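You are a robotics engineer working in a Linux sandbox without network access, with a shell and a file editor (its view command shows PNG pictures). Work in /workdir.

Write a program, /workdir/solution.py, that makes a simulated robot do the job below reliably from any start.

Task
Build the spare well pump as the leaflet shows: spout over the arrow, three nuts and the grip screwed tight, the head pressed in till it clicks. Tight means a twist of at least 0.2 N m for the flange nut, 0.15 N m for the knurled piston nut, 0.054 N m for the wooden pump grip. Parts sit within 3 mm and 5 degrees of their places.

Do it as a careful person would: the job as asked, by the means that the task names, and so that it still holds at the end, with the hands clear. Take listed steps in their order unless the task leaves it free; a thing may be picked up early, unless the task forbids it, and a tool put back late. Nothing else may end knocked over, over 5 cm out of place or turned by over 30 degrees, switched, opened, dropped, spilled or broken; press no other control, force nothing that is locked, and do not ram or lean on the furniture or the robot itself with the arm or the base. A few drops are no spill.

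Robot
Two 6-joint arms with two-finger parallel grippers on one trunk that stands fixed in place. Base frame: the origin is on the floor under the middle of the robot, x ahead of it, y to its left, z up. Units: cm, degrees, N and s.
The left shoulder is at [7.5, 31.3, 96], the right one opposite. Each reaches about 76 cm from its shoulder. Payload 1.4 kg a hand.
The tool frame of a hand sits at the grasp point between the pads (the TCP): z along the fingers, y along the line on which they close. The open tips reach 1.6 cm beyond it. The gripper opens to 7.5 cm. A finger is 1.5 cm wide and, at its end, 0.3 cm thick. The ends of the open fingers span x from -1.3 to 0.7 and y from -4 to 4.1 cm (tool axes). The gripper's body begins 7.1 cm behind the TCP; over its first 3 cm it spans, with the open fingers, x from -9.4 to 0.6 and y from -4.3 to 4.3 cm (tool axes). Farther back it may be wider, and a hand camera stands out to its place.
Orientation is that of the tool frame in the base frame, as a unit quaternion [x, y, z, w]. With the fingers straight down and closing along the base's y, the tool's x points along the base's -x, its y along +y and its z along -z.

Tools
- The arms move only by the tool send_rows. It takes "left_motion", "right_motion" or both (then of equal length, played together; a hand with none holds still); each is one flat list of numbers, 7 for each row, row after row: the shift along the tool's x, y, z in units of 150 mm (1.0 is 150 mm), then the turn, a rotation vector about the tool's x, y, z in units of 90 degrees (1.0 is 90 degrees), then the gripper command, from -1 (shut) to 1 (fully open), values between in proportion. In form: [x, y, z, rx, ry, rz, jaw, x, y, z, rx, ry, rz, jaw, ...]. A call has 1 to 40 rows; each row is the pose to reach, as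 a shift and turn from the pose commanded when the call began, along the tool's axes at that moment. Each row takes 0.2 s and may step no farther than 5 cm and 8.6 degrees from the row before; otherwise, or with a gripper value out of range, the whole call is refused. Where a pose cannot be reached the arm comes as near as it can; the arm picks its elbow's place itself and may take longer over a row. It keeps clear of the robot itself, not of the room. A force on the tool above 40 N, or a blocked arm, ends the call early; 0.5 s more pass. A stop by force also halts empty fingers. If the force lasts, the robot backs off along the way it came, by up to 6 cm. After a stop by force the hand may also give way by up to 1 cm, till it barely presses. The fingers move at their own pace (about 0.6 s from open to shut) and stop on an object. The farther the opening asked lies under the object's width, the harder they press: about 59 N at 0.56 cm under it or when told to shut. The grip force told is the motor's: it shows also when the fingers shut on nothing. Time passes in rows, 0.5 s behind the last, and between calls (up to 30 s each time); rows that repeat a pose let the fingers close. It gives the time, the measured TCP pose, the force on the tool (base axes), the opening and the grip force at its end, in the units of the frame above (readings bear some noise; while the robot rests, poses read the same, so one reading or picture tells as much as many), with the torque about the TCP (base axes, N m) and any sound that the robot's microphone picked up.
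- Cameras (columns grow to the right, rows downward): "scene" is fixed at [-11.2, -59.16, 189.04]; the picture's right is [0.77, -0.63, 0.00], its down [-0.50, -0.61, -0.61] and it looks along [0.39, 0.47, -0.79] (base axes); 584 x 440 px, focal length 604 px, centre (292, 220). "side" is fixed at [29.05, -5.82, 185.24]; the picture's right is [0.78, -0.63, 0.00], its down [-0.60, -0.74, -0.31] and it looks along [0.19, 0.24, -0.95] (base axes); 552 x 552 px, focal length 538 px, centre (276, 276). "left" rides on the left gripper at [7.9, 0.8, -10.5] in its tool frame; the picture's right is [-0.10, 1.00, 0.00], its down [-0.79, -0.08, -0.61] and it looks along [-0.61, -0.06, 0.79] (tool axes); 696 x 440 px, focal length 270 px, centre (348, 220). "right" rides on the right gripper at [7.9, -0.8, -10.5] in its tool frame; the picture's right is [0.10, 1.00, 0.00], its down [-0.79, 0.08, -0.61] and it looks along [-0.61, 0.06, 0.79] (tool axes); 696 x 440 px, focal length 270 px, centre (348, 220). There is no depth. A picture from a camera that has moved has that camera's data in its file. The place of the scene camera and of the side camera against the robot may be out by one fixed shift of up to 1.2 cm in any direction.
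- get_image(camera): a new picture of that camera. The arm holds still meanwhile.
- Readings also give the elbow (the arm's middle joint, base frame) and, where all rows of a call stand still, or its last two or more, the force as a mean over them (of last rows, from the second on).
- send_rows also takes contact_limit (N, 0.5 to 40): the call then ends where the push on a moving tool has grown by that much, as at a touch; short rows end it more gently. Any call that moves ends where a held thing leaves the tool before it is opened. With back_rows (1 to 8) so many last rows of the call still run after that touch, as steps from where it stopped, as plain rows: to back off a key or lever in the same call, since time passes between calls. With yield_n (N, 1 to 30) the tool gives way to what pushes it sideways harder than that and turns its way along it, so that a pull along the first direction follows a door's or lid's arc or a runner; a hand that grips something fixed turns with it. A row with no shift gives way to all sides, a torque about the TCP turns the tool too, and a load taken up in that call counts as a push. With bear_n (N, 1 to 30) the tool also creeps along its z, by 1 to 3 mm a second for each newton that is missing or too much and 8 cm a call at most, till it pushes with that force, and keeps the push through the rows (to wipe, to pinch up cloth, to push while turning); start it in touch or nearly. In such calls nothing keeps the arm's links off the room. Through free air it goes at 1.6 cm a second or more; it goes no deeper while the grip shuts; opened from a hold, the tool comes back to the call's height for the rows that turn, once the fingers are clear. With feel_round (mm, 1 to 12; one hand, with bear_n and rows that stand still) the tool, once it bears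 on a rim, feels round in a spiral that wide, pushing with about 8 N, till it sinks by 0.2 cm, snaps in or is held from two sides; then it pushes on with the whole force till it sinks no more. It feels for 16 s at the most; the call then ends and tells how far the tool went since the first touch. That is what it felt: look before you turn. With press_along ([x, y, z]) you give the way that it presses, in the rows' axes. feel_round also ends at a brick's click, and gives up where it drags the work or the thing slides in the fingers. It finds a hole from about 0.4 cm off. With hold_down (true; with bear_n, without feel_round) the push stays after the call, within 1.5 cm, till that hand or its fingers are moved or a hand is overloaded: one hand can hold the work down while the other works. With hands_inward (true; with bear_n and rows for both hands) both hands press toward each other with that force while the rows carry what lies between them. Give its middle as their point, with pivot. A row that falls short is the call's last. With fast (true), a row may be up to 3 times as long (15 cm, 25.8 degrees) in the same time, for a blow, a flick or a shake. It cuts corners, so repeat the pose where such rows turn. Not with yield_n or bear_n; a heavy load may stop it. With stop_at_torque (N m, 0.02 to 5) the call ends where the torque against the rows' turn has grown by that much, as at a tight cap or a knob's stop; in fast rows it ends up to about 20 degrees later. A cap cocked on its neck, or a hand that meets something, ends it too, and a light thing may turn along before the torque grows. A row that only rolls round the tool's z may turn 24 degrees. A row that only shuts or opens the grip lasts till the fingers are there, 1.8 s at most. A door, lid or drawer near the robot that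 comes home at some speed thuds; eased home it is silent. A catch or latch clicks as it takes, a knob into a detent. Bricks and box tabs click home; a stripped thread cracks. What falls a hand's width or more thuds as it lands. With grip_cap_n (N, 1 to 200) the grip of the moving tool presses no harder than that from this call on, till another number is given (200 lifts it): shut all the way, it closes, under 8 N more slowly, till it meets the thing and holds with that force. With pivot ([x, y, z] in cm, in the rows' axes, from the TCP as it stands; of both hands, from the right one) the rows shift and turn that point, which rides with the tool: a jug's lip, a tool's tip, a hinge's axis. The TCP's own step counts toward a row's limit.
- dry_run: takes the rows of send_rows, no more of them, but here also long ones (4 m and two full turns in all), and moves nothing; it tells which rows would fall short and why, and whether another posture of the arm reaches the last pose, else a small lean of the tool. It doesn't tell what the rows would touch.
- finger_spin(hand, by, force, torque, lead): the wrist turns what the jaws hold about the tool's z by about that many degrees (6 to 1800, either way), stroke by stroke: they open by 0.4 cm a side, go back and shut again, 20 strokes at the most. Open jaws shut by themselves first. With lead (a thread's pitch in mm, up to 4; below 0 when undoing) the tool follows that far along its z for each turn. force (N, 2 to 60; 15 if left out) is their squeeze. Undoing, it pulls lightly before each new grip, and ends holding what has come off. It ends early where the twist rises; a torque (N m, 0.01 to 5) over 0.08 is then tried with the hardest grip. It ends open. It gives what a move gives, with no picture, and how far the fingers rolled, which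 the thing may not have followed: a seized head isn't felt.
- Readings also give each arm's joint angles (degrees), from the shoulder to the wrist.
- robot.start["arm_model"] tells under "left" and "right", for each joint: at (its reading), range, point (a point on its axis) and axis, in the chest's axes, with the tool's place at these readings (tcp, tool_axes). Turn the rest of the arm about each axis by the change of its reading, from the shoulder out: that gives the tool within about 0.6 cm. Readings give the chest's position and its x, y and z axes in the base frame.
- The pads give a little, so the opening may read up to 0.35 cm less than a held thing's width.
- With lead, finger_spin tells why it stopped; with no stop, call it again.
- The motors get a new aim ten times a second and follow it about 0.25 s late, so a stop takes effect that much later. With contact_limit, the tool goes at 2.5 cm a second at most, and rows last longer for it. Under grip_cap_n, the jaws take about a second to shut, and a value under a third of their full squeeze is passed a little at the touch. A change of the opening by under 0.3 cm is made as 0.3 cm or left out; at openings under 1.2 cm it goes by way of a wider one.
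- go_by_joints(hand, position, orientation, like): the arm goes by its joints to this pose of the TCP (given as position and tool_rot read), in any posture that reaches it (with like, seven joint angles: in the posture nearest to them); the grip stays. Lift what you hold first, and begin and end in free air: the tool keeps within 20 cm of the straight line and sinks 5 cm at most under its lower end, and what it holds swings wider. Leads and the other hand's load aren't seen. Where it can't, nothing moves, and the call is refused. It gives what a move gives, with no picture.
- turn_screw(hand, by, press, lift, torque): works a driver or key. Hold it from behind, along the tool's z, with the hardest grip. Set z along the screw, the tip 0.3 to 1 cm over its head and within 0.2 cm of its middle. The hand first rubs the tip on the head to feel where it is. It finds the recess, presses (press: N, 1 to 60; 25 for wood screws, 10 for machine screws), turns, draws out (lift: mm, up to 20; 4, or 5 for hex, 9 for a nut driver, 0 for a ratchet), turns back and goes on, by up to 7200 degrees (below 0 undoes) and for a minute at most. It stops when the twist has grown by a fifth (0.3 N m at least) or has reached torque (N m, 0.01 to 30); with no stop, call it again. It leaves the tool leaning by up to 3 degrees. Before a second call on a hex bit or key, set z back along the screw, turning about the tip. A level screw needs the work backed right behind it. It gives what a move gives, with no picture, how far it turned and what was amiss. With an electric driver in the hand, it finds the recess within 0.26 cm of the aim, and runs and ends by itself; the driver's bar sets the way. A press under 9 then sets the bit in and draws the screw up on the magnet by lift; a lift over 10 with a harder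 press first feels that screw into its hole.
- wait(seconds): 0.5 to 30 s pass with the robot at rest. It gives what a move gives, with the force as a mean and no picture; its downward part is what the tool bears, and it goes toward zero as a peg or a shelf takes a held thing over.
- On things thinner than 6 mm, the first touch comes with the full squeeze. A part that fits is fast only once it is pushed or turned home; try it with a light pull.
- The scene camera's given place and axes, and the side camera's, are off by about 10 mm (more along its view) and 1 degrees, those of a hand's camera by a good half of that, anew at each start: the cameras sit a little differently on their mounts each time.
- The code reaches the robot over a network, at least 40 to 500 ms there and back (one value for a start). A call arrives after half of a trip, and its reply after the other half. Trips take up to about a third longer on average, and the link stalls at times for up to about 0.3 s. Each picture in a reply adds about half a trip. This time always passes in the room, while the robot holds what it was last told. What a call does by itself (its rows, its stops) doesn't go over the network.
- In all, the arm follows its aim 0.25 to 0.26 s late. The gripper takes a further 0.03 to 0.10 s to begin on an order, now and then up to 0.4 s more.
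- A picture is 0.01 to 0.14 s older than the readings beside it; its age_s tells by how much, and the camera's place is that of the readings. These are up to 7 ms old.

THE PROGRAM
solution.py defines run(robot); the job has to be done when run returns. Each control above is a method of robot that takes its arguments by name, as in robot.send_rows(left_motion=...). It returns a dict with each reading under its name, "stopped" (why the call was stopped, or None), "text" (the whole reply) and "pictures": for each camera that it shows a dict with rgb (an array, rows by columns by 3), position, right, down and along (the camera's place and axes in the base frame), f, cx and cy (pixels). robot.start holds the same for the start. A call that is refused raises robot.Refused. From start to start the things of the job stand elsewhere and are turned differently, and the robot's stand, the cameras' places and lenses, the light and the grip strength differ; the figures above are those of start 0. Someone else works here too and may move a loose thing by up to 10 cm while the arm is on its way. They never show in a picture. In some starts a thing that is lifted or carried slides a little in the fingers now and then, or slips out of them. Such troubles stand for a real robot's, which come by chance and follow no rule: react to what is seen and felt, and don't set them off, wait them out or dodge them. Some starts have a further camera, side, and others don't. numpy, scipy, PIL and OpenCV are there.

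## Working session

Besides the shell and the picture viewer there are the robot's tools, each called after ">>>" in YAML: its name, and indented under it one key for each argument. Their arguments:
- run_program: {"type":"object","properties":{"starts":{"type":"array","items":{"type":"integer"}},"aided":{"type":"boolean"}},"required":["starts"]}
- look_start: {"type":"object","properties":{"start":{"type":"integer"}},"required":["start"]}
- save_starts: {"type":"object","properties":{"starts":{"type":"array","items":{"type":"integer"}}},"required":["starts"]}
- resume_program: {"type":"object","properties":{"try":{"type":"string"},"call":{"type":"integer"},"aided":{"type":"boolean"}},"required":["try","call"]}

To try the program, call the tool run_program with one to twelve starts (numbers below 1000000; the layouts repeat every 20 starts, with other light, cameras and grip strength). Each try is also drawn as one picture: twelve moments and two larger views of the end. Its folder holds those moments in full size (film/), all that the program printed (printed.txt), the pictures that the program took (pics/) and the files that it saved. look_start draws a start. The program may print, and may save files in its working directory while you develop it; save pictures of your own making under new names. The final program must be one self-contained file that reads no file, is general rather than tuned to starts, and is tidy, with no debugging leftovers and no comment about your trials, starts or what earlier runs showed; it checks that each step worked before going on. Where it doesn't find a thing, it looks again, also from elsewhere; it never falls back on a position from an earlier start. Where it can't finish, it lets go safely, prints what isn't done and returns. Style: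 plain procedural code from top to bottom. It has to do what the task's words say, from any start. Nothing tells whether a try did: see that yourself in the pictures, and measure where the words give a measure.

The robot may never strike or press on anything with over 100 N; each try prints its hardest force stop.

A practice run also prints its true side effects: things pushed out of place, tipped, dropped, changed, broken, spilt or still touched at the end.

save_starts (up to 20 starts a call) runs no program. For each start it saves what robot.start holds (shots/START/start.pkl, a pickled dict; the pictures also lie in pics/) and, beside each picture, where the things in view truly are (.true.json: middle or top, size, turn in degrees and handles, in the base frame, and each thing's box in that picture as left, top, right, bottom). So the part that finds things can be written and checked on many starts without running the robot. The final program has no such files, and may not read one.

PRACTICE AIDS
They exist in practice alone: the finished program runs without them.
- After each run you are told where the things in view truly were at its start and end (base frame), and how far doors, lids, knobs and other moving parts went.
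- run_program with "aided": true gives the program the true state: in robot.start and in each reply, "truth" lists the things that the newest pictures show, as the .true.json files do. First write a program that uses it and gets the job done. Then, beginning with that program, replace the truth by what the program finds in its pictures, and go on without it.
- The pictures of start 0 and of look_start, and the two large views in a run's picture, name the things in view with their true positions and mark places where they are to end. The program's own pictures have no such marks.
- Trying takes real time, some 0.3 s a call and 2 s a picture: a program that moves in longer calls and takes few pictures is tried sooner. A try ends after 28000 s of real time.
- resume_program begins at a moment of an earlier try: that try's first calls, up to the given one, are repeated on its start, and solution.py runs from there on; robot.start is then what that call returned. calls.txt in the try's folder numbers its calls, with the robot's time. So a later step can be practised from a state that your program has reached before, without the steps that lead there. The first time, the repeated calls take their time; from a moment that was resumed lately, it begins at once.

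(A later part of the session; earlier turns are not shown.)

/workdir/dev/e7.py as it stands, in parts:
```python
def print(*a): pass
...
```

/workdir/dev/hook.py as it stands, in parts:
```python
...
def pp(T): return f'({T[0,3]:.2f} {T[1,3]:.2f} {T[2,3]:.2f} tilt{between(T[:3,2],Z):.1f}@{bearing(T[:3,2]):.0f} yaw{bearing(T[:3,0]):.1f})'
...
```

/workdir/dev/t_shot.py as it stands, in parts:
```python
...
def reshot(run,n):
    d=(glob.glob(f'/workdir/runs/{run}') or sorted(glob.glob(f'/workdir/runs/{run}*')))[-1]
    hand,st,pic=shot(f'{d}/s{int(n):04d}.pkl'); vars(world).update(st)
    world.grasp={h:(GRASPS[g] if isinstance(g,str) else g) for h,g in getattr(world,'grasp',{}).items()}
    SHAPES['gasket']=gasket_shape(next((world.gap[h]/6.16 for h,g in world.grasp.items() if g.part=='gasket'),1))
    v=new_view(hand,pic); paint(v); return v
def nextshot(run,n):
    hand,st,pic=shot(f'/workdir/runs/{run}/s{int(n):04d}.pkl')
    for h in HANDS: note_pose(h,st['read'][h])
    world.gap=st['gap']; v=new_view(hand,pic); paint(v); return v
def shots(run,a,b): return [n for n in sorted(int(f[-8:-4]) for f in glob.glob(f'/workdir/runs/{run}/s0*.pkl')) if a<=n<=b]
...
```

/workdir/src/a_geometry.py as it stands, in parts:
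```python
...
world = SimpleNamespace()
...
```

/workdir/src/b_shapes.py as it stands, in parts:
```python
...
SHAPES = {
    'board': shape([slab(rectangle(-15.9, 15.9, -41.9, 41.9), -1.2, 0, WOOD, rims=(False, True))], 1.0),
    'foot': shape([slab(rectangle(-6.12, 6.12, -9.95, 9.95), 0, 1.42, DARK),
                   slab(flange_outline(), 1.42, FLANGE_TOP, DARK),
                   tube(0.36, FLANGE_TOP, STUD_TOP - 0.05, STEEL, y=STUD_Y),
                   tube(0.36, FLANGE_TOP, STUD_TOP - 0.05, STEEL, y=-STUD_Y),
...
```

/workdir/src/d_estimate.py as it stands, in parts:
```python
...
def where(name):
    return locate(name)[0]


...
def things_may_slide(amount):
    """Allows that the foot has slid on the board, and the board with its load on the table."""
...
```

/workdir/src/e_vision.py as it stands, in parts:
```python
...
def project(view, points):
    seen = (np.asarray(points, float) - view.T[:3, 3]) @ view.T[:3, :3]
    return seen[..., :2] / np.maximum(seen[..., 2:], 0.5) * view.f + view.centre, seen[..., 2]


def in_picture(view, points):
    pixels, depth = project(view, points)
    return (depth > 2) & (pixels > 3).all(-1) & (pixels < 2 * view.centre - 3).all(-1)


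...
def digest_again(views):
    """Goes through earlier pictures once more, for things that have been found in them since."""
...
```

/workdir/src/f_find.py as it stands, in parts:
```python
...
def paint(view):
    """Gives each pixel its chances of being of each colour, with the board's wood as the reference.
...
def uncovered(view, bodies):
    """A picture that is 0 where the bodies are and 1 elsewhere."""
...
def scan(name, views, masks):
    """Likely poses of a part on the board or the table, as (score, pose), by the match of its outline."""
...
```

View /workdir/v/a.png

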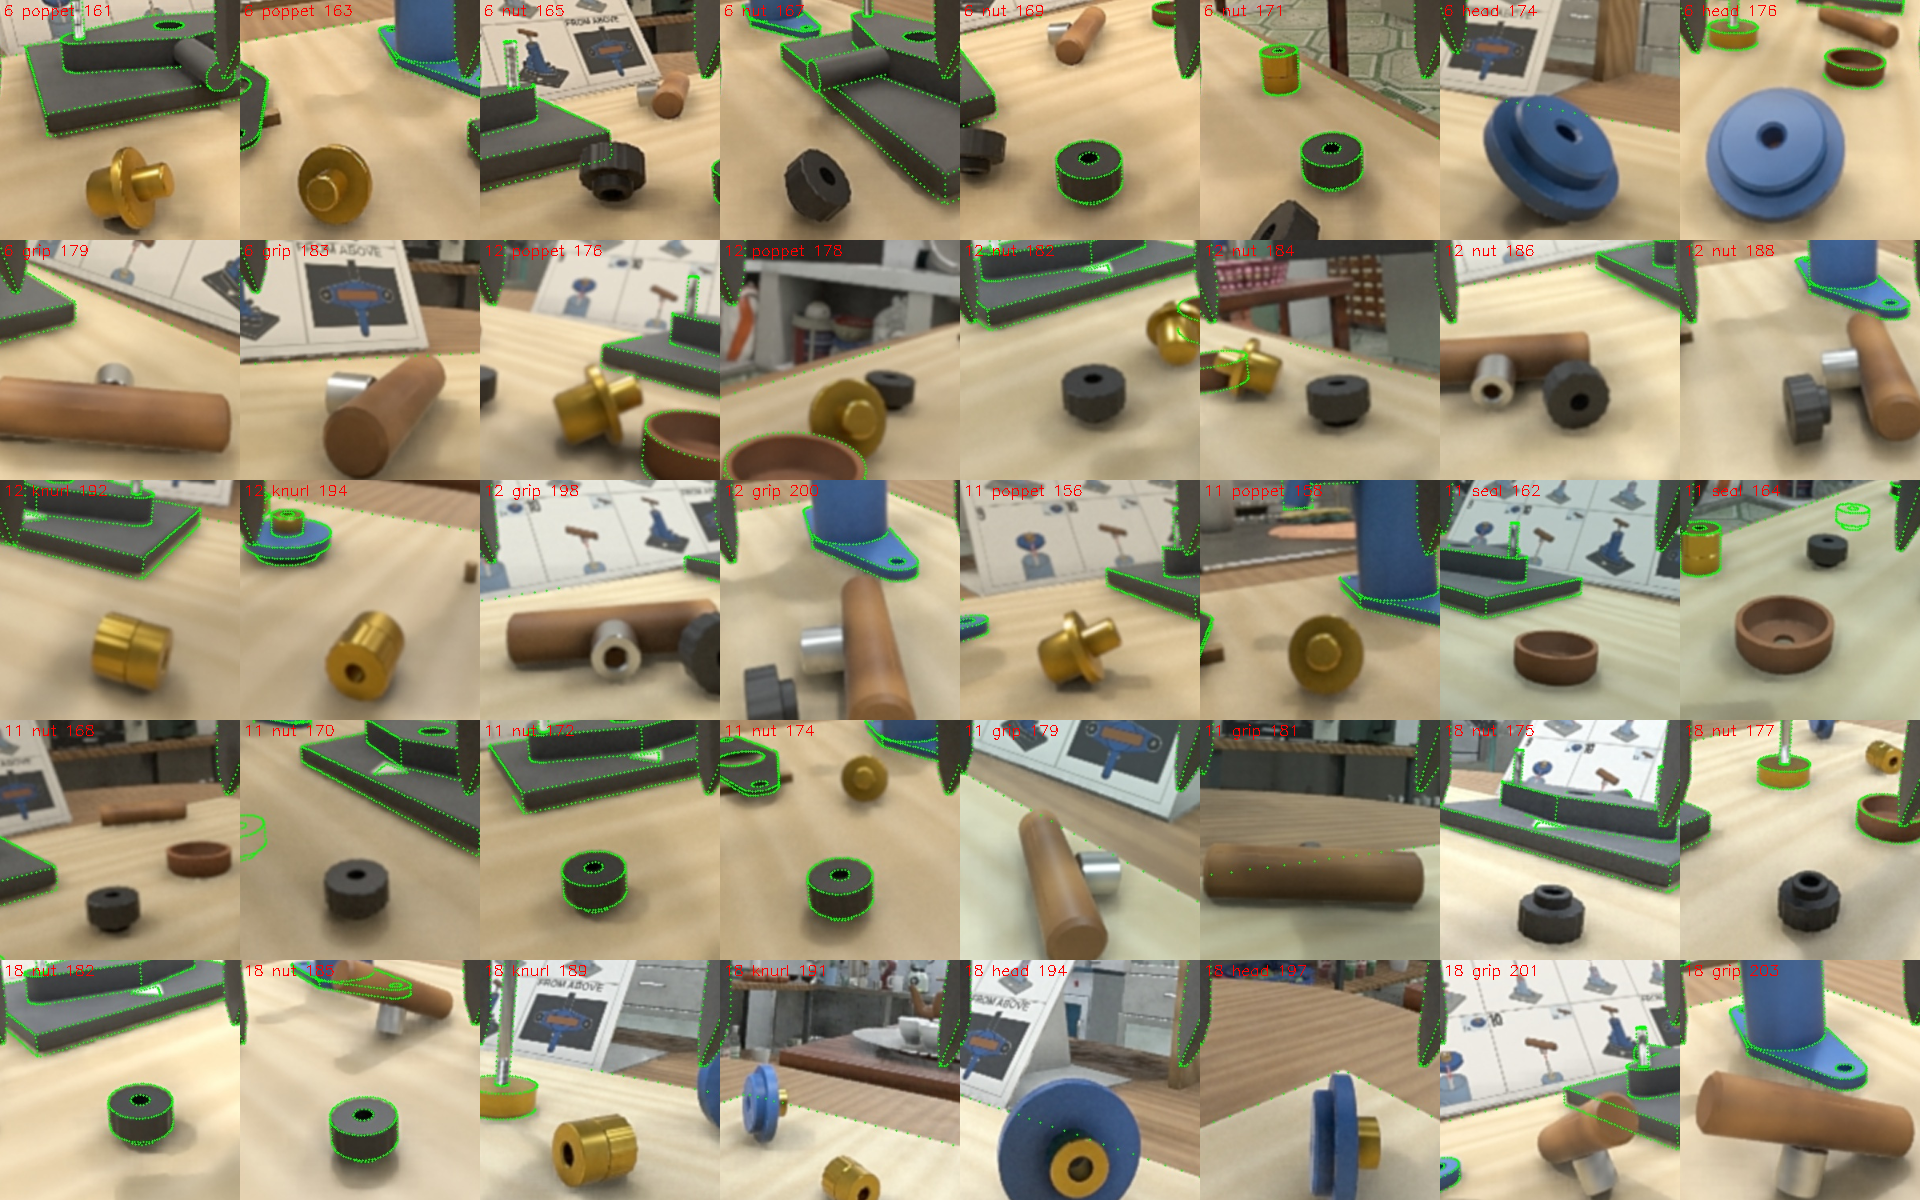

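```bash
cd /workdir/dev; cat > t_lost.py <<'E'
exec(open('/workdir/dev/t_shot.py').read().split("if __name__")[0])
def views_of(run,a,b):
    ns=shots(run,a,b); vs=[reshot(run,ns[0])]+[nextshot(run,n) for n in ns[1:]]; return vs
if __name__=='__main__':
    run,a,b,name=sys.argv[1],int(sys.argv[2]),int(sys.argv[3]),sys.argv[4]
    vs=views_of(run,a,b); print(len(vs),'last',pp(where(name)))
    things_may_slide(2); digest_again(vs)
    for v in vs: paint(v)
    parts=[(SHAPES[n],where(n)) for n in world.frames if n in SHAPES and n!=name]
    masks=[uncovered(v,parts+v.hands) for v in vs]
    t=time.time(); c=sorted(scan(name,vs,masks),key=lambda e:-e[0]); print(time.time()-t)
    for s,T in c: print(round(s,2),pp(T))
    tiles=[]
    for s,T in c[:4]:
        row=[]
        for v in vs:
            u=project(v,T[:3,3])[0]; im=cv2.copyMakeBorder((v.rgb[:,:,::-1]*255).astype(np.uint8),40,40,40,40,0)
            x,y=int(np.clip(u[0],0,695)),int(np.clip(u[1],0,439)); row.append(cv2.resize(im[y:y+80,x:x+80][::-1,::-1],(200,200)))
        tiles.append(np.hstack(row))
    cv2.imwrite('/workdir/v/a.png',np.vstack(tiles))
E
OMP_NUM_THREADS=1 python t_lost.py 058_start102 118 138 nut2
```

```text
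8 last (51.72 -2.44 76.11 tilt0.7@155 yaw-29.9)
0.08692383766174316
0.55 (43.12 67.51 72.00 tilt0.0@0 yaw0.0)
0.4 (52.74 0.90 73.20 tilt0.0@0 yaw0.0)
0.39 (47.32 70.43 72.00 tilt0.0@0 yaw0.0)
0.29 (51.05 71.95 72.00 tilt0.0@0 yaw0.0)
0.26 (41.49 66.00 72.00 tilt0.0@0 yaw0.0)
0.21 (34.97 41.26 72.00 tilt0.0@0 yaw0.0)
0.2 (38.23 60.63 72.00 tilt0.0@0 yaw0.0)
0.2 (38.34 61.09 72.00 tilt0.0@0 yaw0.0)
```

View /workdir/v/a.png

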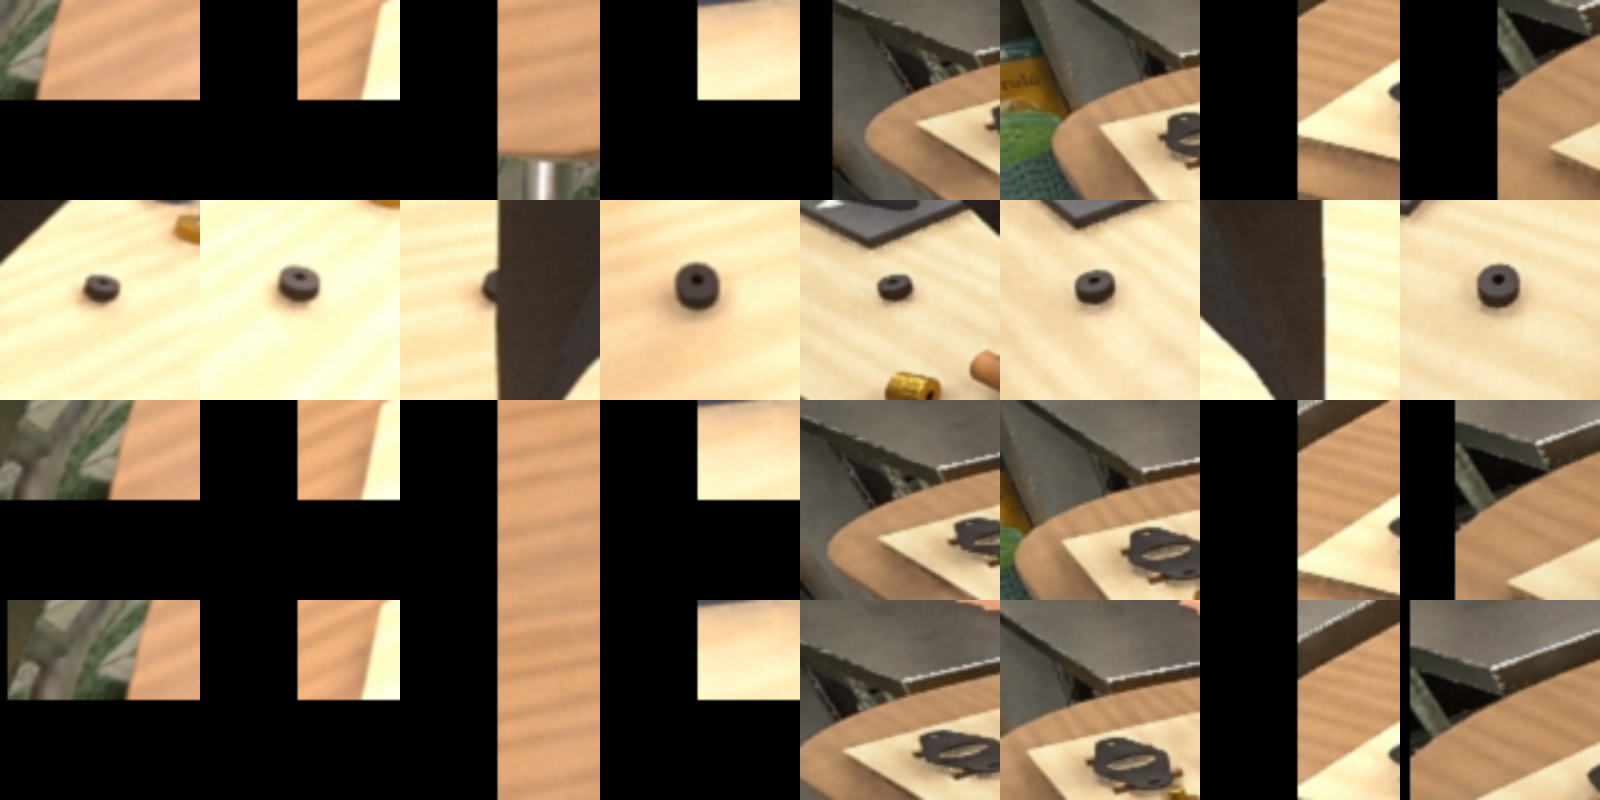

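```bash
cd /workdir/dev; cat > /tmp/t11.py <<'E'
exec(open('/workdir/dev/t_lost.py').read().split("\nif __name__")[0])
vs=views_of('058_start102',118,138); digest_again(vs)
P=np.array([52.74,0.9,74.1])
for v in vs:
    paint(v); u=project(v,P)[0]; x,y=np.rint(u).astype(int)
    if not in_picture(v,P): continue
    patch=v.rgb[y-4:y+5,x-5:x+6].reshape(-1,3); logs=np.log(patch+0.02); logs=np.stack([logs[:,0]-logs[:,1],logs[:,2]-logs[:,1],logs[:,1]],-1)-world.wood[v.hand]
    print(v.hand,'rgb',np.median(patch,0),'wood',world.wood[v.hand],'rel',np.median(logs,0),logs.std(0),'p',v.colours[y-4:y+5,x-5:x+6].mean((0,1)))
E
OMP_NUM_THREADS=1 python /tmp/t11.py; sed -n 1,60p t_pal.py
```

```text
left rgb [0.36 0.29 0.24] wood [ 0.17 -0.24 -0.02] rel [ 0.03  0.07 -1.16] [0.08 0.11 0.33] p [0.07 0.44 0.01 0.02 0.29 0.03 0.13 0.45 0.01]
left rgb [0.4  0.33 0.3 ] wood [ 0.17 -0.24  0.02] rel [-0.    0.16 -1.06] [0.09 0.11 0.35] p [0.   0.57 0.02 0.02 0.31 0.03 0.03 0.59 0.01]
left rgb [0.26 0.2  0.16] wood [ 0.17 -0.26 -0.05] rel [ 0.03  0.05 -1.44] [0.04 0.07 0.18] p [0.03 0.74 0.   0.02 0.14 0.01 0.05 0.75 0.01]
left rgb [0.31 0.27 0.25] wood [ 0.18 -0.26 -0.06] rel [-0.03  0.2  -1.18] [0.11 0.05 0.36] p [0.   0.81 0.03 0.02 0.05 0.   0.   0.9  0.09]
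right rgb [0.3  0.24 0.22] wood [ 0.09 -0.22 -0.11] rel [ 0.1   0.07 -1.25] [0.09 0.13 0.37] p [0.03 0.18 0.05 0.09 0.45 0.06 0.12 0.2  0.02]
right rgb [0.3  0.25 0.23] wood [ 0.11 -0.22 -0.09] rel [ 0.03  0.16 -1.21] [0.09 0.11 0.39] p [0.   0.48 0.03 0.03 0.37 0.03 0.02 0.52 0.04]
right rgb [0.23 0.18 0.14] wood [ 0.13 -0.24 -0.01] rel [ 0.1   0.01 -1.59] [0.02 0.02 0.04] p [0.   0.18 0.   0.03 0.63 0.03 0.11 0.19 0.01]
right rgb [0.37 0.33 0.32] wood [ 0.1  -0.22 -0.11] rel [ 0.    0.19 -0.93] [0.14 0.05 0.49] p [0.   0.61 0.07 0.06 0.11 0.01 0.01 0.74 0.13]
exec(open('/workdir/dev/t_shot.py').read().split("if __name__")[0])
import random
random.seed(1)
ims=[]
for run in sorted(glob.glob('/workdir/runs/04[78]_*')):
    run=os.path.basename(run); ns=shots(run,20,999)
    pa=[];fo=[]
    for n in random.sample(ns,min(5,len(ns))):
        v=reshot(run,n)
        if 'foot' not in world.frames: continue
        logs=np.log(v.rgb+0.02); logs=np.stack([logs[...,0]-logs[...,1],logs[...,2]-logs[...,1],logs[...,1]],-1)-world.wood[v.hand]
        bodies=[b for b in scene_bodies({})]
        for pts,out in ((apply(where('board'),[(16.5+14.5*s,y,-1.2+28.2*s) for s in np.arange(.1,.9,.03) for y in range(-19,19)]),pa),(apply(where('foot'),grid(np.r_[-5.5:-3.4:.5],np.arange(-9,9),1.45)),fo)):
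            pts=pts[in_picture(v,pts)]; pts=pts[~hidden(v.T[:3,3],pts,bodies)]
            if len(pts)>20:
                L=logs[sample(logs,project(v,pts)[0])]; L=L[L[:,2]>=np.percentile(L[:,2],50)]; out.append(np.median(L,0))
    print(run,'paper',*pa,'\n      foot',*fo)
```

```bash
cd /workdir; cp -r src v/src_old_9; sed -n 1,75p src/a_geometry.py; cat src/d_estimate.py
```

```text
"""Builds the spare well pump with two arms and their hand cameras.

Lengths are in cm and angles in degrees; poses are 4 x 4 matrices in the base frame.
One Kalman filter holds the errors of both arms and the poses of all parts, and every
picture corrects it by fitting the edges of the parts' shapes.
"""
from collections import Counter
from functools import partial
from itertools import product
from types import SimpleNamespace

import cv2
import numpy as np
from scipy.spatial.transform import Rotation

X, Y, Z = np.eye(3)
TABLE_TOP, BOARD_TOP = 72.0, 73.2
HANDS = ('left', 'right')
SIDE = {'left': 1.0, 'right': -1.0}
OTHER = {'left': 'right', 'right': 'left'}
world = SimpleNamespace()


class Trouble(Exception):
    """A step did not work."""


# ---------------------------------------------------------------- geometry

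def unit(v):
    v = np.asarray(v, float)
    return v / np.maximum(norm(v)[..., None], 1e-12)


def norm(v):
    return np.linalg.norm(v, axis=-1)


def wrap(angle):
    return (angle + 180) % 360 - 180


def bearing(v):
    return np.degrees(np.arctan2(v[..., 1], v[..., 0]))


def between(a, b):
    return np.degrees(np.arccos(np.clip(unit(a) @ unit(b), -1, 1)))


def shift(x=0.0, y=0.0, z=0.0):
    T = np.eye(4)
    T[:3, 3] = x, y, z
    return T


def turn(axis, degrees, about=(0.0, 0.0, 0.0)):
    T = np.eye(4)
    T[:3, :3] = cv2.Rodrigues(np.radians(degrees) * np.asarray(axis, float))[0]
    T[:3, 3] = about - T[:3, :3] @ about
    return T


def pose(step):
    """The pose for a shift and a rotation vector."""
    return shift(*step[:3]) @ turn(step[3:], 1.0)


def step_of(T):
    return np.r_[T[:3, 3], Rotation.from_matrix(T[:3, :3]).as_rotvec(degrees=True)]


def inverse(T):
    return np.linalg.inv(T)


# ---------------------------------------------------------------- the filter

FRAMES = ('left lens', 'right lens', 'board') + PARTS
# An arm's unknowns: joint offsets, play that changes as it moves, bending per N m, and the shift of its base.
ARM_GUESS = np.r_[np.zeros(12), 0, 0.04, 0.08, 0.25, 0.3, 0, np.zeros(3)]
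PLAY = np.array([0.04, 0.04, 0.06, 0.12, 0.12, 0.2])
ARM_DOUBT = np.r_[0.5, 0.5, 0.5, 3, 3, 3, PLAY, 0.001, 0.03, 0.04, 0.15, 0.15, 0.15, 1, 1, 1]
SLOTS = {hand: slice(21 * i, 21 * i + 21) for i, hand in enumerate(HANDS)}
SLOTS.update({name: slice(42 + 6 * i, 48 + 6 * i) for i, name in enumerate(FRAMES)})
UNKNOWNS = 42 + 6 * len(FRAMES)


def start_filter(start):
    world.doubt = np.diag(np.r_[ARM_DOUBT, ARM_DOUBT, np.ones(UNKNOWNS - 42)] ** 2)
    world.errors = {hand: ARM_GUESS.copy() for hand in HANDS}
    world.frames, world.read, world.gap, world.wood, world.covered = {}, {}, {}, {}, set()
    for hand in HANDS:
        world.read[hand], world.gap[hand] = read_pose(start, hand), start[hand + '_finger_gap']
        set_frame(hand + ' lens', hand, LENS[hand], (0.45, 0.45, 0.9, 0.5, 0.5, 0.5))


def read_pose(reply, hand):
    T = shift(*reply[hand + '_position'])
    T[:3, :3] = Rotation.from_quat(reply[hand + '_tool_rot']).as_matrix()
    return T


def note_pose(hand, read):
    """Takes in a hand's new reading; the farther it went, the less is known of the play in its joints."""
    moved = step_of(inverse(world.read[hand]) @ read)
    keep = np.exp(-(norm(moved[:3]) + norm(moved[3:]) / 3) / 25)
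    play = np.arange(6, 12) + SLOTS[hand].start
    world.errors[hand][6:12] *= keep
    world.doubt[play] *= keep
    world.doubt[:, play] *= keep
    world.doubt[play, play] += (1 - keep ** 2) * PLAY ** 2
    world.read[hand] = read


def true_tool(hand, read, errors):
    q = joints(hand, read)[0]
    ideal, _, torque = chain(hand, q)
    T, axes, _ = chain(hand, q + errors[:6] + errors[6:12] + errors[12:18] * torque)
    return shift(*errors[18:]) @ T @ inverse(ideal) @ read, np.c_[axes, axes, axes * torque, np.eye(6, 3)]


def reading_for(hand, T):
    """The pose that the arm has to read so that its tool truly is at T."""
    errors = world.errors[hand]
    T = shift(*-errors[18:]) @ T
    q = joints(hand, T)[0]
    ideal, _, torque = chain(hand, q)
    return chain(hand, q - errors[:6] - errors[6:12] - errors[12:18] * torque)[0] @ inverse(ideal) @ T


def locate(name, change=np.zeros(UNKNOWNS), known=None):
    """A frame's pose after a change of the unknowns, and its twist per unit of each unknown."""
    known = {} if known is None else known
    if name not in known:
        if name is None:
            T, J = np.eye(4), np.zeros((6, UNKNOWNS))
        elif name in HANDS:
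            J = np.zeros((6, UNKNOWNS))
            T, J[:, SLOTS[name]] = true_tool(name, world.read[name], world.errors[name] + change[SLOTS[name]])
        else:
            T, J = locate(world.frames[name].parent, change, known)
            T, J = T @ world.frames[name].T @ pose(change[SLOTS[name]]), J.copy()
            J[:, SLOTS[name]] = twists(T)
        known[name] = T, J
    return known[name]


def where(name):
    return locate(name)[0]


def set_frame(name, parent, T, doubt):
    world.frames[name] = SimpleNamespace(parent=parent, T=T)
    world.doubt[SLOTS[name]] = 0
    world.doubt[:, SLOTS[name]] = 0
    loosen(name, doubt)


def loosen(name, doubt, axes=None, company=()):
    """Allows that a thing has moved a little along and about its own axes, or the given ones, alone or in company."""
    spread, ways = np.zeros((UNKNOWNS, 6)), twists(where(name) if axes is None else axes) * doubt
    for mover in (name, *company):
        spread[SLOTS[mover]] = np.linalg.solve(twists(where(mover)), ways)
    world.doubt += spread @ spread.T


def things_may_slide(amount):
    """Allows that the foot has slid on the board, and the board with its load on the table."""
    if 'foot' in world.frames:
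        doubt = np.array((0.1, 0.1, 0, 0, 0, 0.7)) * amount
        loosen('foot', doubt)
        loosen('board', doubt * (1, 1, 0, 0, 0, 0.2), None,
               [name for name in PARTS if name in world.frames and world.frames[name].parent is None])


def attach(name, parent):
    """Lets a thing ride with another parent from now on."""
    (T, J), (P, K) = locate(name), locate(parent)
    F = np.eye(UNKNOWNS)
    F[SLOTS[name]] = np.linalg.solve(twists(T), J - K)
    world.doubt = F @ world.doubt @ F.T
    world.frames[name] = SimpleNamespace(parent=parent, T=inverse(P) @ T)


def commit(change, information):
    world.doubt = np.linalg.solve(np.eye(UNKNOWNS) + world.doubt @ information, world.doubt)
    world.doubt = (world.doubt + world.doubt.T) / 2
    for hand in HANDS:
        world.errors[hand] += change[SLOTS[hand]]
    for name, frame in world.frames.items():
        frame.T = frame.T @ pose(change[SLOTS[name]])


def learn(rows, misses, doubts):
    """Takes in measurements other than pictures: rows of a Jacobian, each with its miss and its doubt."""
    rows = np.array(rows) / np.array(doubts)[:, None]
    information = rows.T @ rows
    pull = rows.T @ (np.array(misses) / doubts)
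    commit(np.linalg.solve(np.eye(UNKNOWNS) + world.doubt @ information, world.doubt @ pull), information)


def point_rows(name, point, other):
    """How a point that rides with one frame moves against another frame, per unit of each unknown."""
    return np.c_[np.eye(3), np.cross(point, np.eye(3)).T * -1] @ (locate(name)[1] - locate(other)[1])
```

```bash
cd /workdir; wc -l src/*.py; cat src/a_geometry.py src/b_shapes.py
```

```text
   185 src/a_geometry.py
    78 src/b_shapes.py
    66 src/c_arm.py
   131 src/d_estimate.py
   278 src/e_vision.py
   229 src/f_find.py
   107 src/g_plan.py
   172 src/h_move.py
   524 src/i_handle.py
   138 src/j_screw.py
   138 src/k_foot.py
   228 src/l_steps.py
   177 src/m_run.py
  2451 total
"""Builds the spare well pump with two arms and their hand cameras.

Lengths are in cm and angles in degrees; poses are 4 x 4 matrices in the base frame.
One Kalman filter holds the errors of both arms and the poses of all parts, and every
picture corrects it by fitting the edges of the parts' shapes.
"""
from collections import Counter
from functools import partial
from itertools import product
from types import SimpleNamespace

import cv2
import numpy as np
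from scipy.spatial.transform import Rotation

X, Y, Z = np.eye(3)
TABLE_TOP, BOARD_TOP = 72.0, 73.2
HANDS = ('left', 'right')
SIDE = {'left': 1.0, 'right': -1.0}
OTHER = {'left': 'right', 'right': 'left'}
world = SimpleNamespace()


class Trouble(Exception):
    """A step did not work."""


# ---------------------------------------------------------------- geometry

def unit(v):
    v = np.asarray(v, float)
    return v / np.maximum(norm(v)[..., None], 1e-12)


def norm(v):
    return np.linalg.norm(v, axis=-1)


def wrap(angle):
    return (angle + 180) % 360 - 180


def bearing(v):
    return np.degrees(np.arctan2(v[..., 1], v[..., 0]))


def between(a, b):
    return np.degrees(np.arccos(np.clip(unit(a) @ unit(b), -1, 1)))


def shift(x=0.0, y=0.0, z=0.0):
    T = np.eye(4)
    T[:3, 3] = x, y, z
    return T


def turn(axis, degrees, about=(0.0, 0.0, 0.0)):
    T = np.eye(4)
    T[:3, :3] = cv2.Rodrigues(np.radians(degrees) * np.asarray(axis, float))[0]
    T[:3, 3] = about - T[:3, :3] @ about
    return T


def pose(step):
    """The pose for a shift and a rotation vector."""
    return shift(*step[:3]) @ turn(step[3:], 1.0)


def step_of(T):
    return np.r_[T[:3, 3], Rotation.from_matrix(T[:3, :3]).as_rotvec(degrees=True)]


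def inverse(T):
    return np.linalg.inv(T)


def apply(T, points):
    return np.asarray(points, float) @ T[:3, :3].T + T[:3, 3]


def glide(start, end, step=3.0, angle=7.0):
    """Evenly spaced poses on the straight way from start to end."""
    whole = step_of(inverse(start) @ end)
    count = int(np.ceil(max(norm(whole[:3]) / step, norm(whole[3:]) / angle, 1)))
    return [start @ pose(whole * i / count) for i in range(1, count + 1)]


def twists(T):
    """Maps a small step in the frame T to a twist about the base frame's origin."""
    A = np.zeros((6, 6))
    A[:3, :3] = T[:3, :3]
    A[3:, 3:] = np.radians(T[:3, :3])
    A[:3, 3:] = np.cross(T[:3, 3], A[3:, 3:].T).T
    return A


def circle(radius, z, x=0.0, y=0.0, corners=36):
    a = np.arange(corners) * 2 * np.pi / corners
    return np.c_[x + radius * np.cos(a), y + radius * np.sin(a), np.full(corners, float(z))]


def level(points, z):
    return np.c_[np.array(points, float), np.full(len(points), float(z))]


def rectangle(x0, x1, y0, y1):
    return [(x1, y0), (x1, y1), (x0, y1), (x0, y0)]


def loft(low, high, colour, frame=np.eye(4), rims=(True, True)):
    """A convex solid between two outlines, with the edges that a camera can see on it."""
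    low, high = apply(frame, low), apply(frame, high)
    after = np.roll(np.arange(len(low)), -1)
    sides = unit(np.cross(low[after] + high[after] - low - high, high + high[after] - low - low[after]))
    up = np.tile(frame[:3, 2], (len(low), 1))
    corners = np.vstack([low, high])
    normals = np.vstack([sides, -up[:1], up[:1]])
    edges = [(low[after], high[after], sides, sides[after], (sides * sides[after]).sum(1) < 0.9)]
    edges += [(rim, rim[after], sides, face, np.ones(len(rim), bool))
              for rim, face, seen in ((low, -up, rims[0]), (high, up, rims[1])) if seen]
    return SimpleNamespace(normals=normals, offsets=(normals @ corners.T).max(1), corners=corners, colour=colour,
                           middle=corners.mean(0), radius=norm(corners - corners.mean(0)).max(),
                           edges=[np.concatenate(column) for column in zip(*edges)])


def tube(radius, z0, z1, colour, x=0.0, y=0.0, **more):
    return loft(circle(radius, z0, x, y), circle(radius, z1, x, y), colour, **more)


def slab(outline, z0, z1, colour, **more):
    return loft(level(outline, z0), level(outline, z1), colour, **more)


def mark(outline, facing=1.0):
    """The rim of a hole or of a painted sign on a level face."""
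    face = np.tile(Z * facing, (len(outline), 1))
    return SimpleNamespace(normals=None, colour=-1,
                           edges=[outline, np.roll(outline, -1, 0), face, face, np.ones(len(outline), bool)])


def shape(pieces, spacing):
    """Joins solids and marks, and sets points along all their edges."""
    columns = []
    for piece in pieces:
        a, b, face1, face2, sharp = piece.edges
        count = np.ceil(norm(b - a) / spacing - 0.013).astype(int).clip(1)
        i = np.repeat(np.arange(len(a)), count)
        t = (np.arange(len(i)) - np.repeat(np.cumsum(count) - count, count) + 0.5) / count[i]
        columns.append((a[i] + (b - a)[i] * t[:, None], (b - a)[i] / count[i, None], face1[i], face2[i], sharp[i],
                        np.full(len(i), piece.colour)))
    at, along, face1, face2, sharp, colour = map(np.concatenate, zip(*columns))
    return SimpleNamespace(at=at, along=along, face1=face1, face2=face2, sharp=sharp, colour=colour,
                           solids=[piece for piece in pieces if piece.normals is not None])


def hidden(eye, points, bodies, colours=None):
    """Tells for each point whether one of the (shape, pose) bodies, or one of its colour, is between it and the eye."""
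    result = np.zeros(len(points), bool)
    for body, T in bodies:
        back = inverse(T)
        start = apply(back, eye)
        ways = apply(back, points) - start
        rays = unit(ways)
        for solid in body.solids:
            middle = solid.middle - start
            asked = ~result if colours is None else ~result & (colours == solid.colour)
            near = np.nonzero(asked & (middle @ middle - (rays @ middle) ** 2 < solid.radius ** 2))[0]
            if len(near):
                slope = ways[near] @ solid.normals.T
                t = (solid.offsets - 0.03 - solid.normals @ start) / np.where(np.abs(slope) < 1e-9, 1e-9, slope)
                result[near] = np.where(slope < 0, t, 0).max(1) < np.where(slope >= 0, t, 1).min(1).clip(max=1)
    return result


def distance(points, bodies, limit=3.0):
    """How far each point is from the nearest body, up to a limit; below zero inside of one."""
    result = np.full(len(points), limit)
    for body, T in bodies:
        for solid in body.solids:
            away = points - apply(T, solid.middle)
            near = np.nonzero(np.einsum('ij,ij->i', away, away) < (solid.radius + limit) ** 2)[0]
            if len(near):
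                local = (points[near] - T[:3, 3]) @ T[:3, :3]
                result[near] = np.minimum(result[near], (local @ solid.normals.T - solid.offsets).max(1))
    return result

# ---------------------------------------------------------------- the shapes of the parts and of the hand

# The rod's grey is either dark or bright like steel, which also stands for all other colours.
WOOD, DARK, BLUE, BRASS, LEATHER, HANDLE, TABLE, GREY, STEEL = range(9)
STUD_Y, STUD_TOP, FLANGE_TOP, GASKET_WIDTH, BARREL_HEIGHT, ROD_TOP = 6.6, 6.4, 3.5, 6.16, 12.45, 16.5
ALONG_X, ALONG_Y = turn(Y, 90), turn(X, -90)
OPEN = 7.5


def flange_outline():
    a = np.linspace(-1.32, 1.32, 11)
    end = np.c_[-1.28 * np.sin(a), STUD_Y + 1.28 * np.cos(a)]
    return np.vstack([(3.08, 0), end, (-3.08, 0), -end])


def gasket_shape(squash):
    """The rubber gasket, narrowed to some share of its width as it is between the fingers."""
    scale = (squash, 1, 1)
    holes = [circle(1.9, 0.3)] + [circle(0.54, 0.3, y=y, corners=16) for y in (STUD_Y, -STUD_Y)]
    return shape([slab(flange_outline() * scale[:2], 0, 0.3, DARK)] + [mark(hole * scale) for hole in holes], 0.3)


SHAPES = {
    'board': shape([slab(rectangle(-15.9, 15.9, -41.9, 41.9), -1.2, 0, WOOD, rims=(False, True))], 1.0),
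    'foot': shape([slab(rectangle(-6.12, 6.12, -9.95, 9.95), 0, 1.42, DARK),
                   slab(flange_outline(), 1.42, FLANGE_TOP, DARK),
                   tube(0.36, FLANGE_TOP, STUD_TOP - 0.05, STEEL, y=STUD_Y),
                   tube(0.36, FLANGE_TOP, STUD_TOP - 0.05, STEEL, y=-STUD_Y),
                   tube(0.92, -7.5, -2.5, DARK, x=-2.5, frame=ALONG_X, rims=(True, False)),
                   mark(circle(1.05, FLANGE_TOP)), mark(level([(3.43, 1.28), (3.43, -1.28), (5.5, 0)], 1.42))], 0.3),
    'gasket': gasket_shape(1.0),
    'barrel': shape([slab(flange_outline(), 0, 0.74, BLUE), tube(2.78, 0.74, BARREL_HEIGHT, BLUE),
                     tube(0.92, 2.3, 6.2, BLUE, x=-9.55, frame=ALONG_X, rims=(False, False)),
                     tube(0.92, 7.18, 9.4, BLUE, x=7.13, rims=(True, False)),
                     mark(circle(2.22, BARREL_HEIGHT)), mark(circle(0.51, 0.74, y=STUD_Y, corners=16)),
                     mark(circle(0.51, 0.74, y=-STUD_Y, corners=16))], 0.3),
    'poppet': shape([tube(0.87, 0, 1.54, BRASS, rims=(True, False)), tube(1.52, 1.54, 1.94, BRASS),
                     tube(0.63, 1.94, 3.23, BRASS)], 0.2),
    'nut': shape([tube(0.79, 0, 0.5, DARK, rims=(True, False)), tube(1.31, 0.5, 1.57, DARK),
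                  mark(circle(0.4, 1.57, corners=16))], 0.2),
    'piston': shape([tube(2.03, 0, 1.39, BRASS), tube(0.39, 1.39, ROD_TOP - 0.05, GREY)], 0.3),
    'seal': shape([tube(2.12, 0, 1.35, LEATHER)], 0.2),
    'knurl': shape([tube(1.19, 0, 2.58, BRASS), mark(circle(0.39, 2.58, corners=16)),
                    mark(circle(0.39, 0, corners=16), -1)], 0.2),
    'head': shape([tube(2.1, 0, 0.78, BLUE, rims=(True, False)), tube(2.88, 0.78, 1.5, BLUE),
                   tube(1.03, 1.5, 2.73, BRASS), mark(circle(0.43, 2.73, corners=16))], 0.2),
    'grip': shape([tube(0.86, 0, 1.8, STEEL, rims=(True, False)),
                   tube(1.08, -4.43, 4.43, HANDLE, y=-2.77, frame=ALONG_Y)], 0.2),
}
SHAPES['nut1'] = SHAPES['nut2'] = SHAPES['nut']
DISC = shape([tube(2.03, 0, 1.39, BRASS)], 0.3)
FAR_STUD = {key: shape([tube(1.3, 0, STUD_TOP, STEEL, y=y)], 5.0) for key, y in (('stud1', STUD_Y), ('stud2', -STUD_Y))}
LARGE_PARTS = ('foot', 'barrel', 'gasket', 'head', 'grip')
SMALL_PARTS = ('piston', 'poppet', 'knurl', 'seal', 'nut1', 'nut2')
PARTS = ('foot', 'gasket', 'barrel', 'poppet', 'nut1', 'nut2', 'piston', 'seal', 'knurl', 'head', 'grip')

# Cuts through a finger: z, x of its back and of its front, y of its inner and of its outer face.
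FINGER_CUTS = ((-6.1, -7.5, 0.92, 0.15, 2.3), (-4.66, -5.57, 0.91, 0.15, 2.0), (-2.98, -3.92, 0.92, 0.06, 1.29),
               (-1.32, -2.76, 0.89, 0.02, 0.61), (1.24, -0.56, 0.87, -0.04, 0.16), (1.6, -0.26, 0.69, 0.0, 0.16))


def finger_shape(side, cuts):
    outlines = [level(rectangle(back, front, *sorted((side * inner, side * outer))), z)
                for z, back, front, inner, outer in cuts]
    return shape([loft(low, high, DARK, rims=(False, high is outlines[-1]))
                  for low, high in zip(outlines, outlines[1:])], 0.25)


FINGERS = {side: finger_shape(side, FINGER_CUTS) for side in (1, -1)}
CARRIAGE = shape([slab(rectangle(-9.4, 0.9, -3.6, 3.6), -10, -5.9, DARK)], 5.0)


def hand_bodies(T, gap):
    """The two fingers and their carriages."""
    return [(body, T @ shift(y=side * (gap / 2 + out))) for side in (1, -1)
            for body, out in ((FINGERS[side], 0), (CARRIAGE, -0.6))]
```

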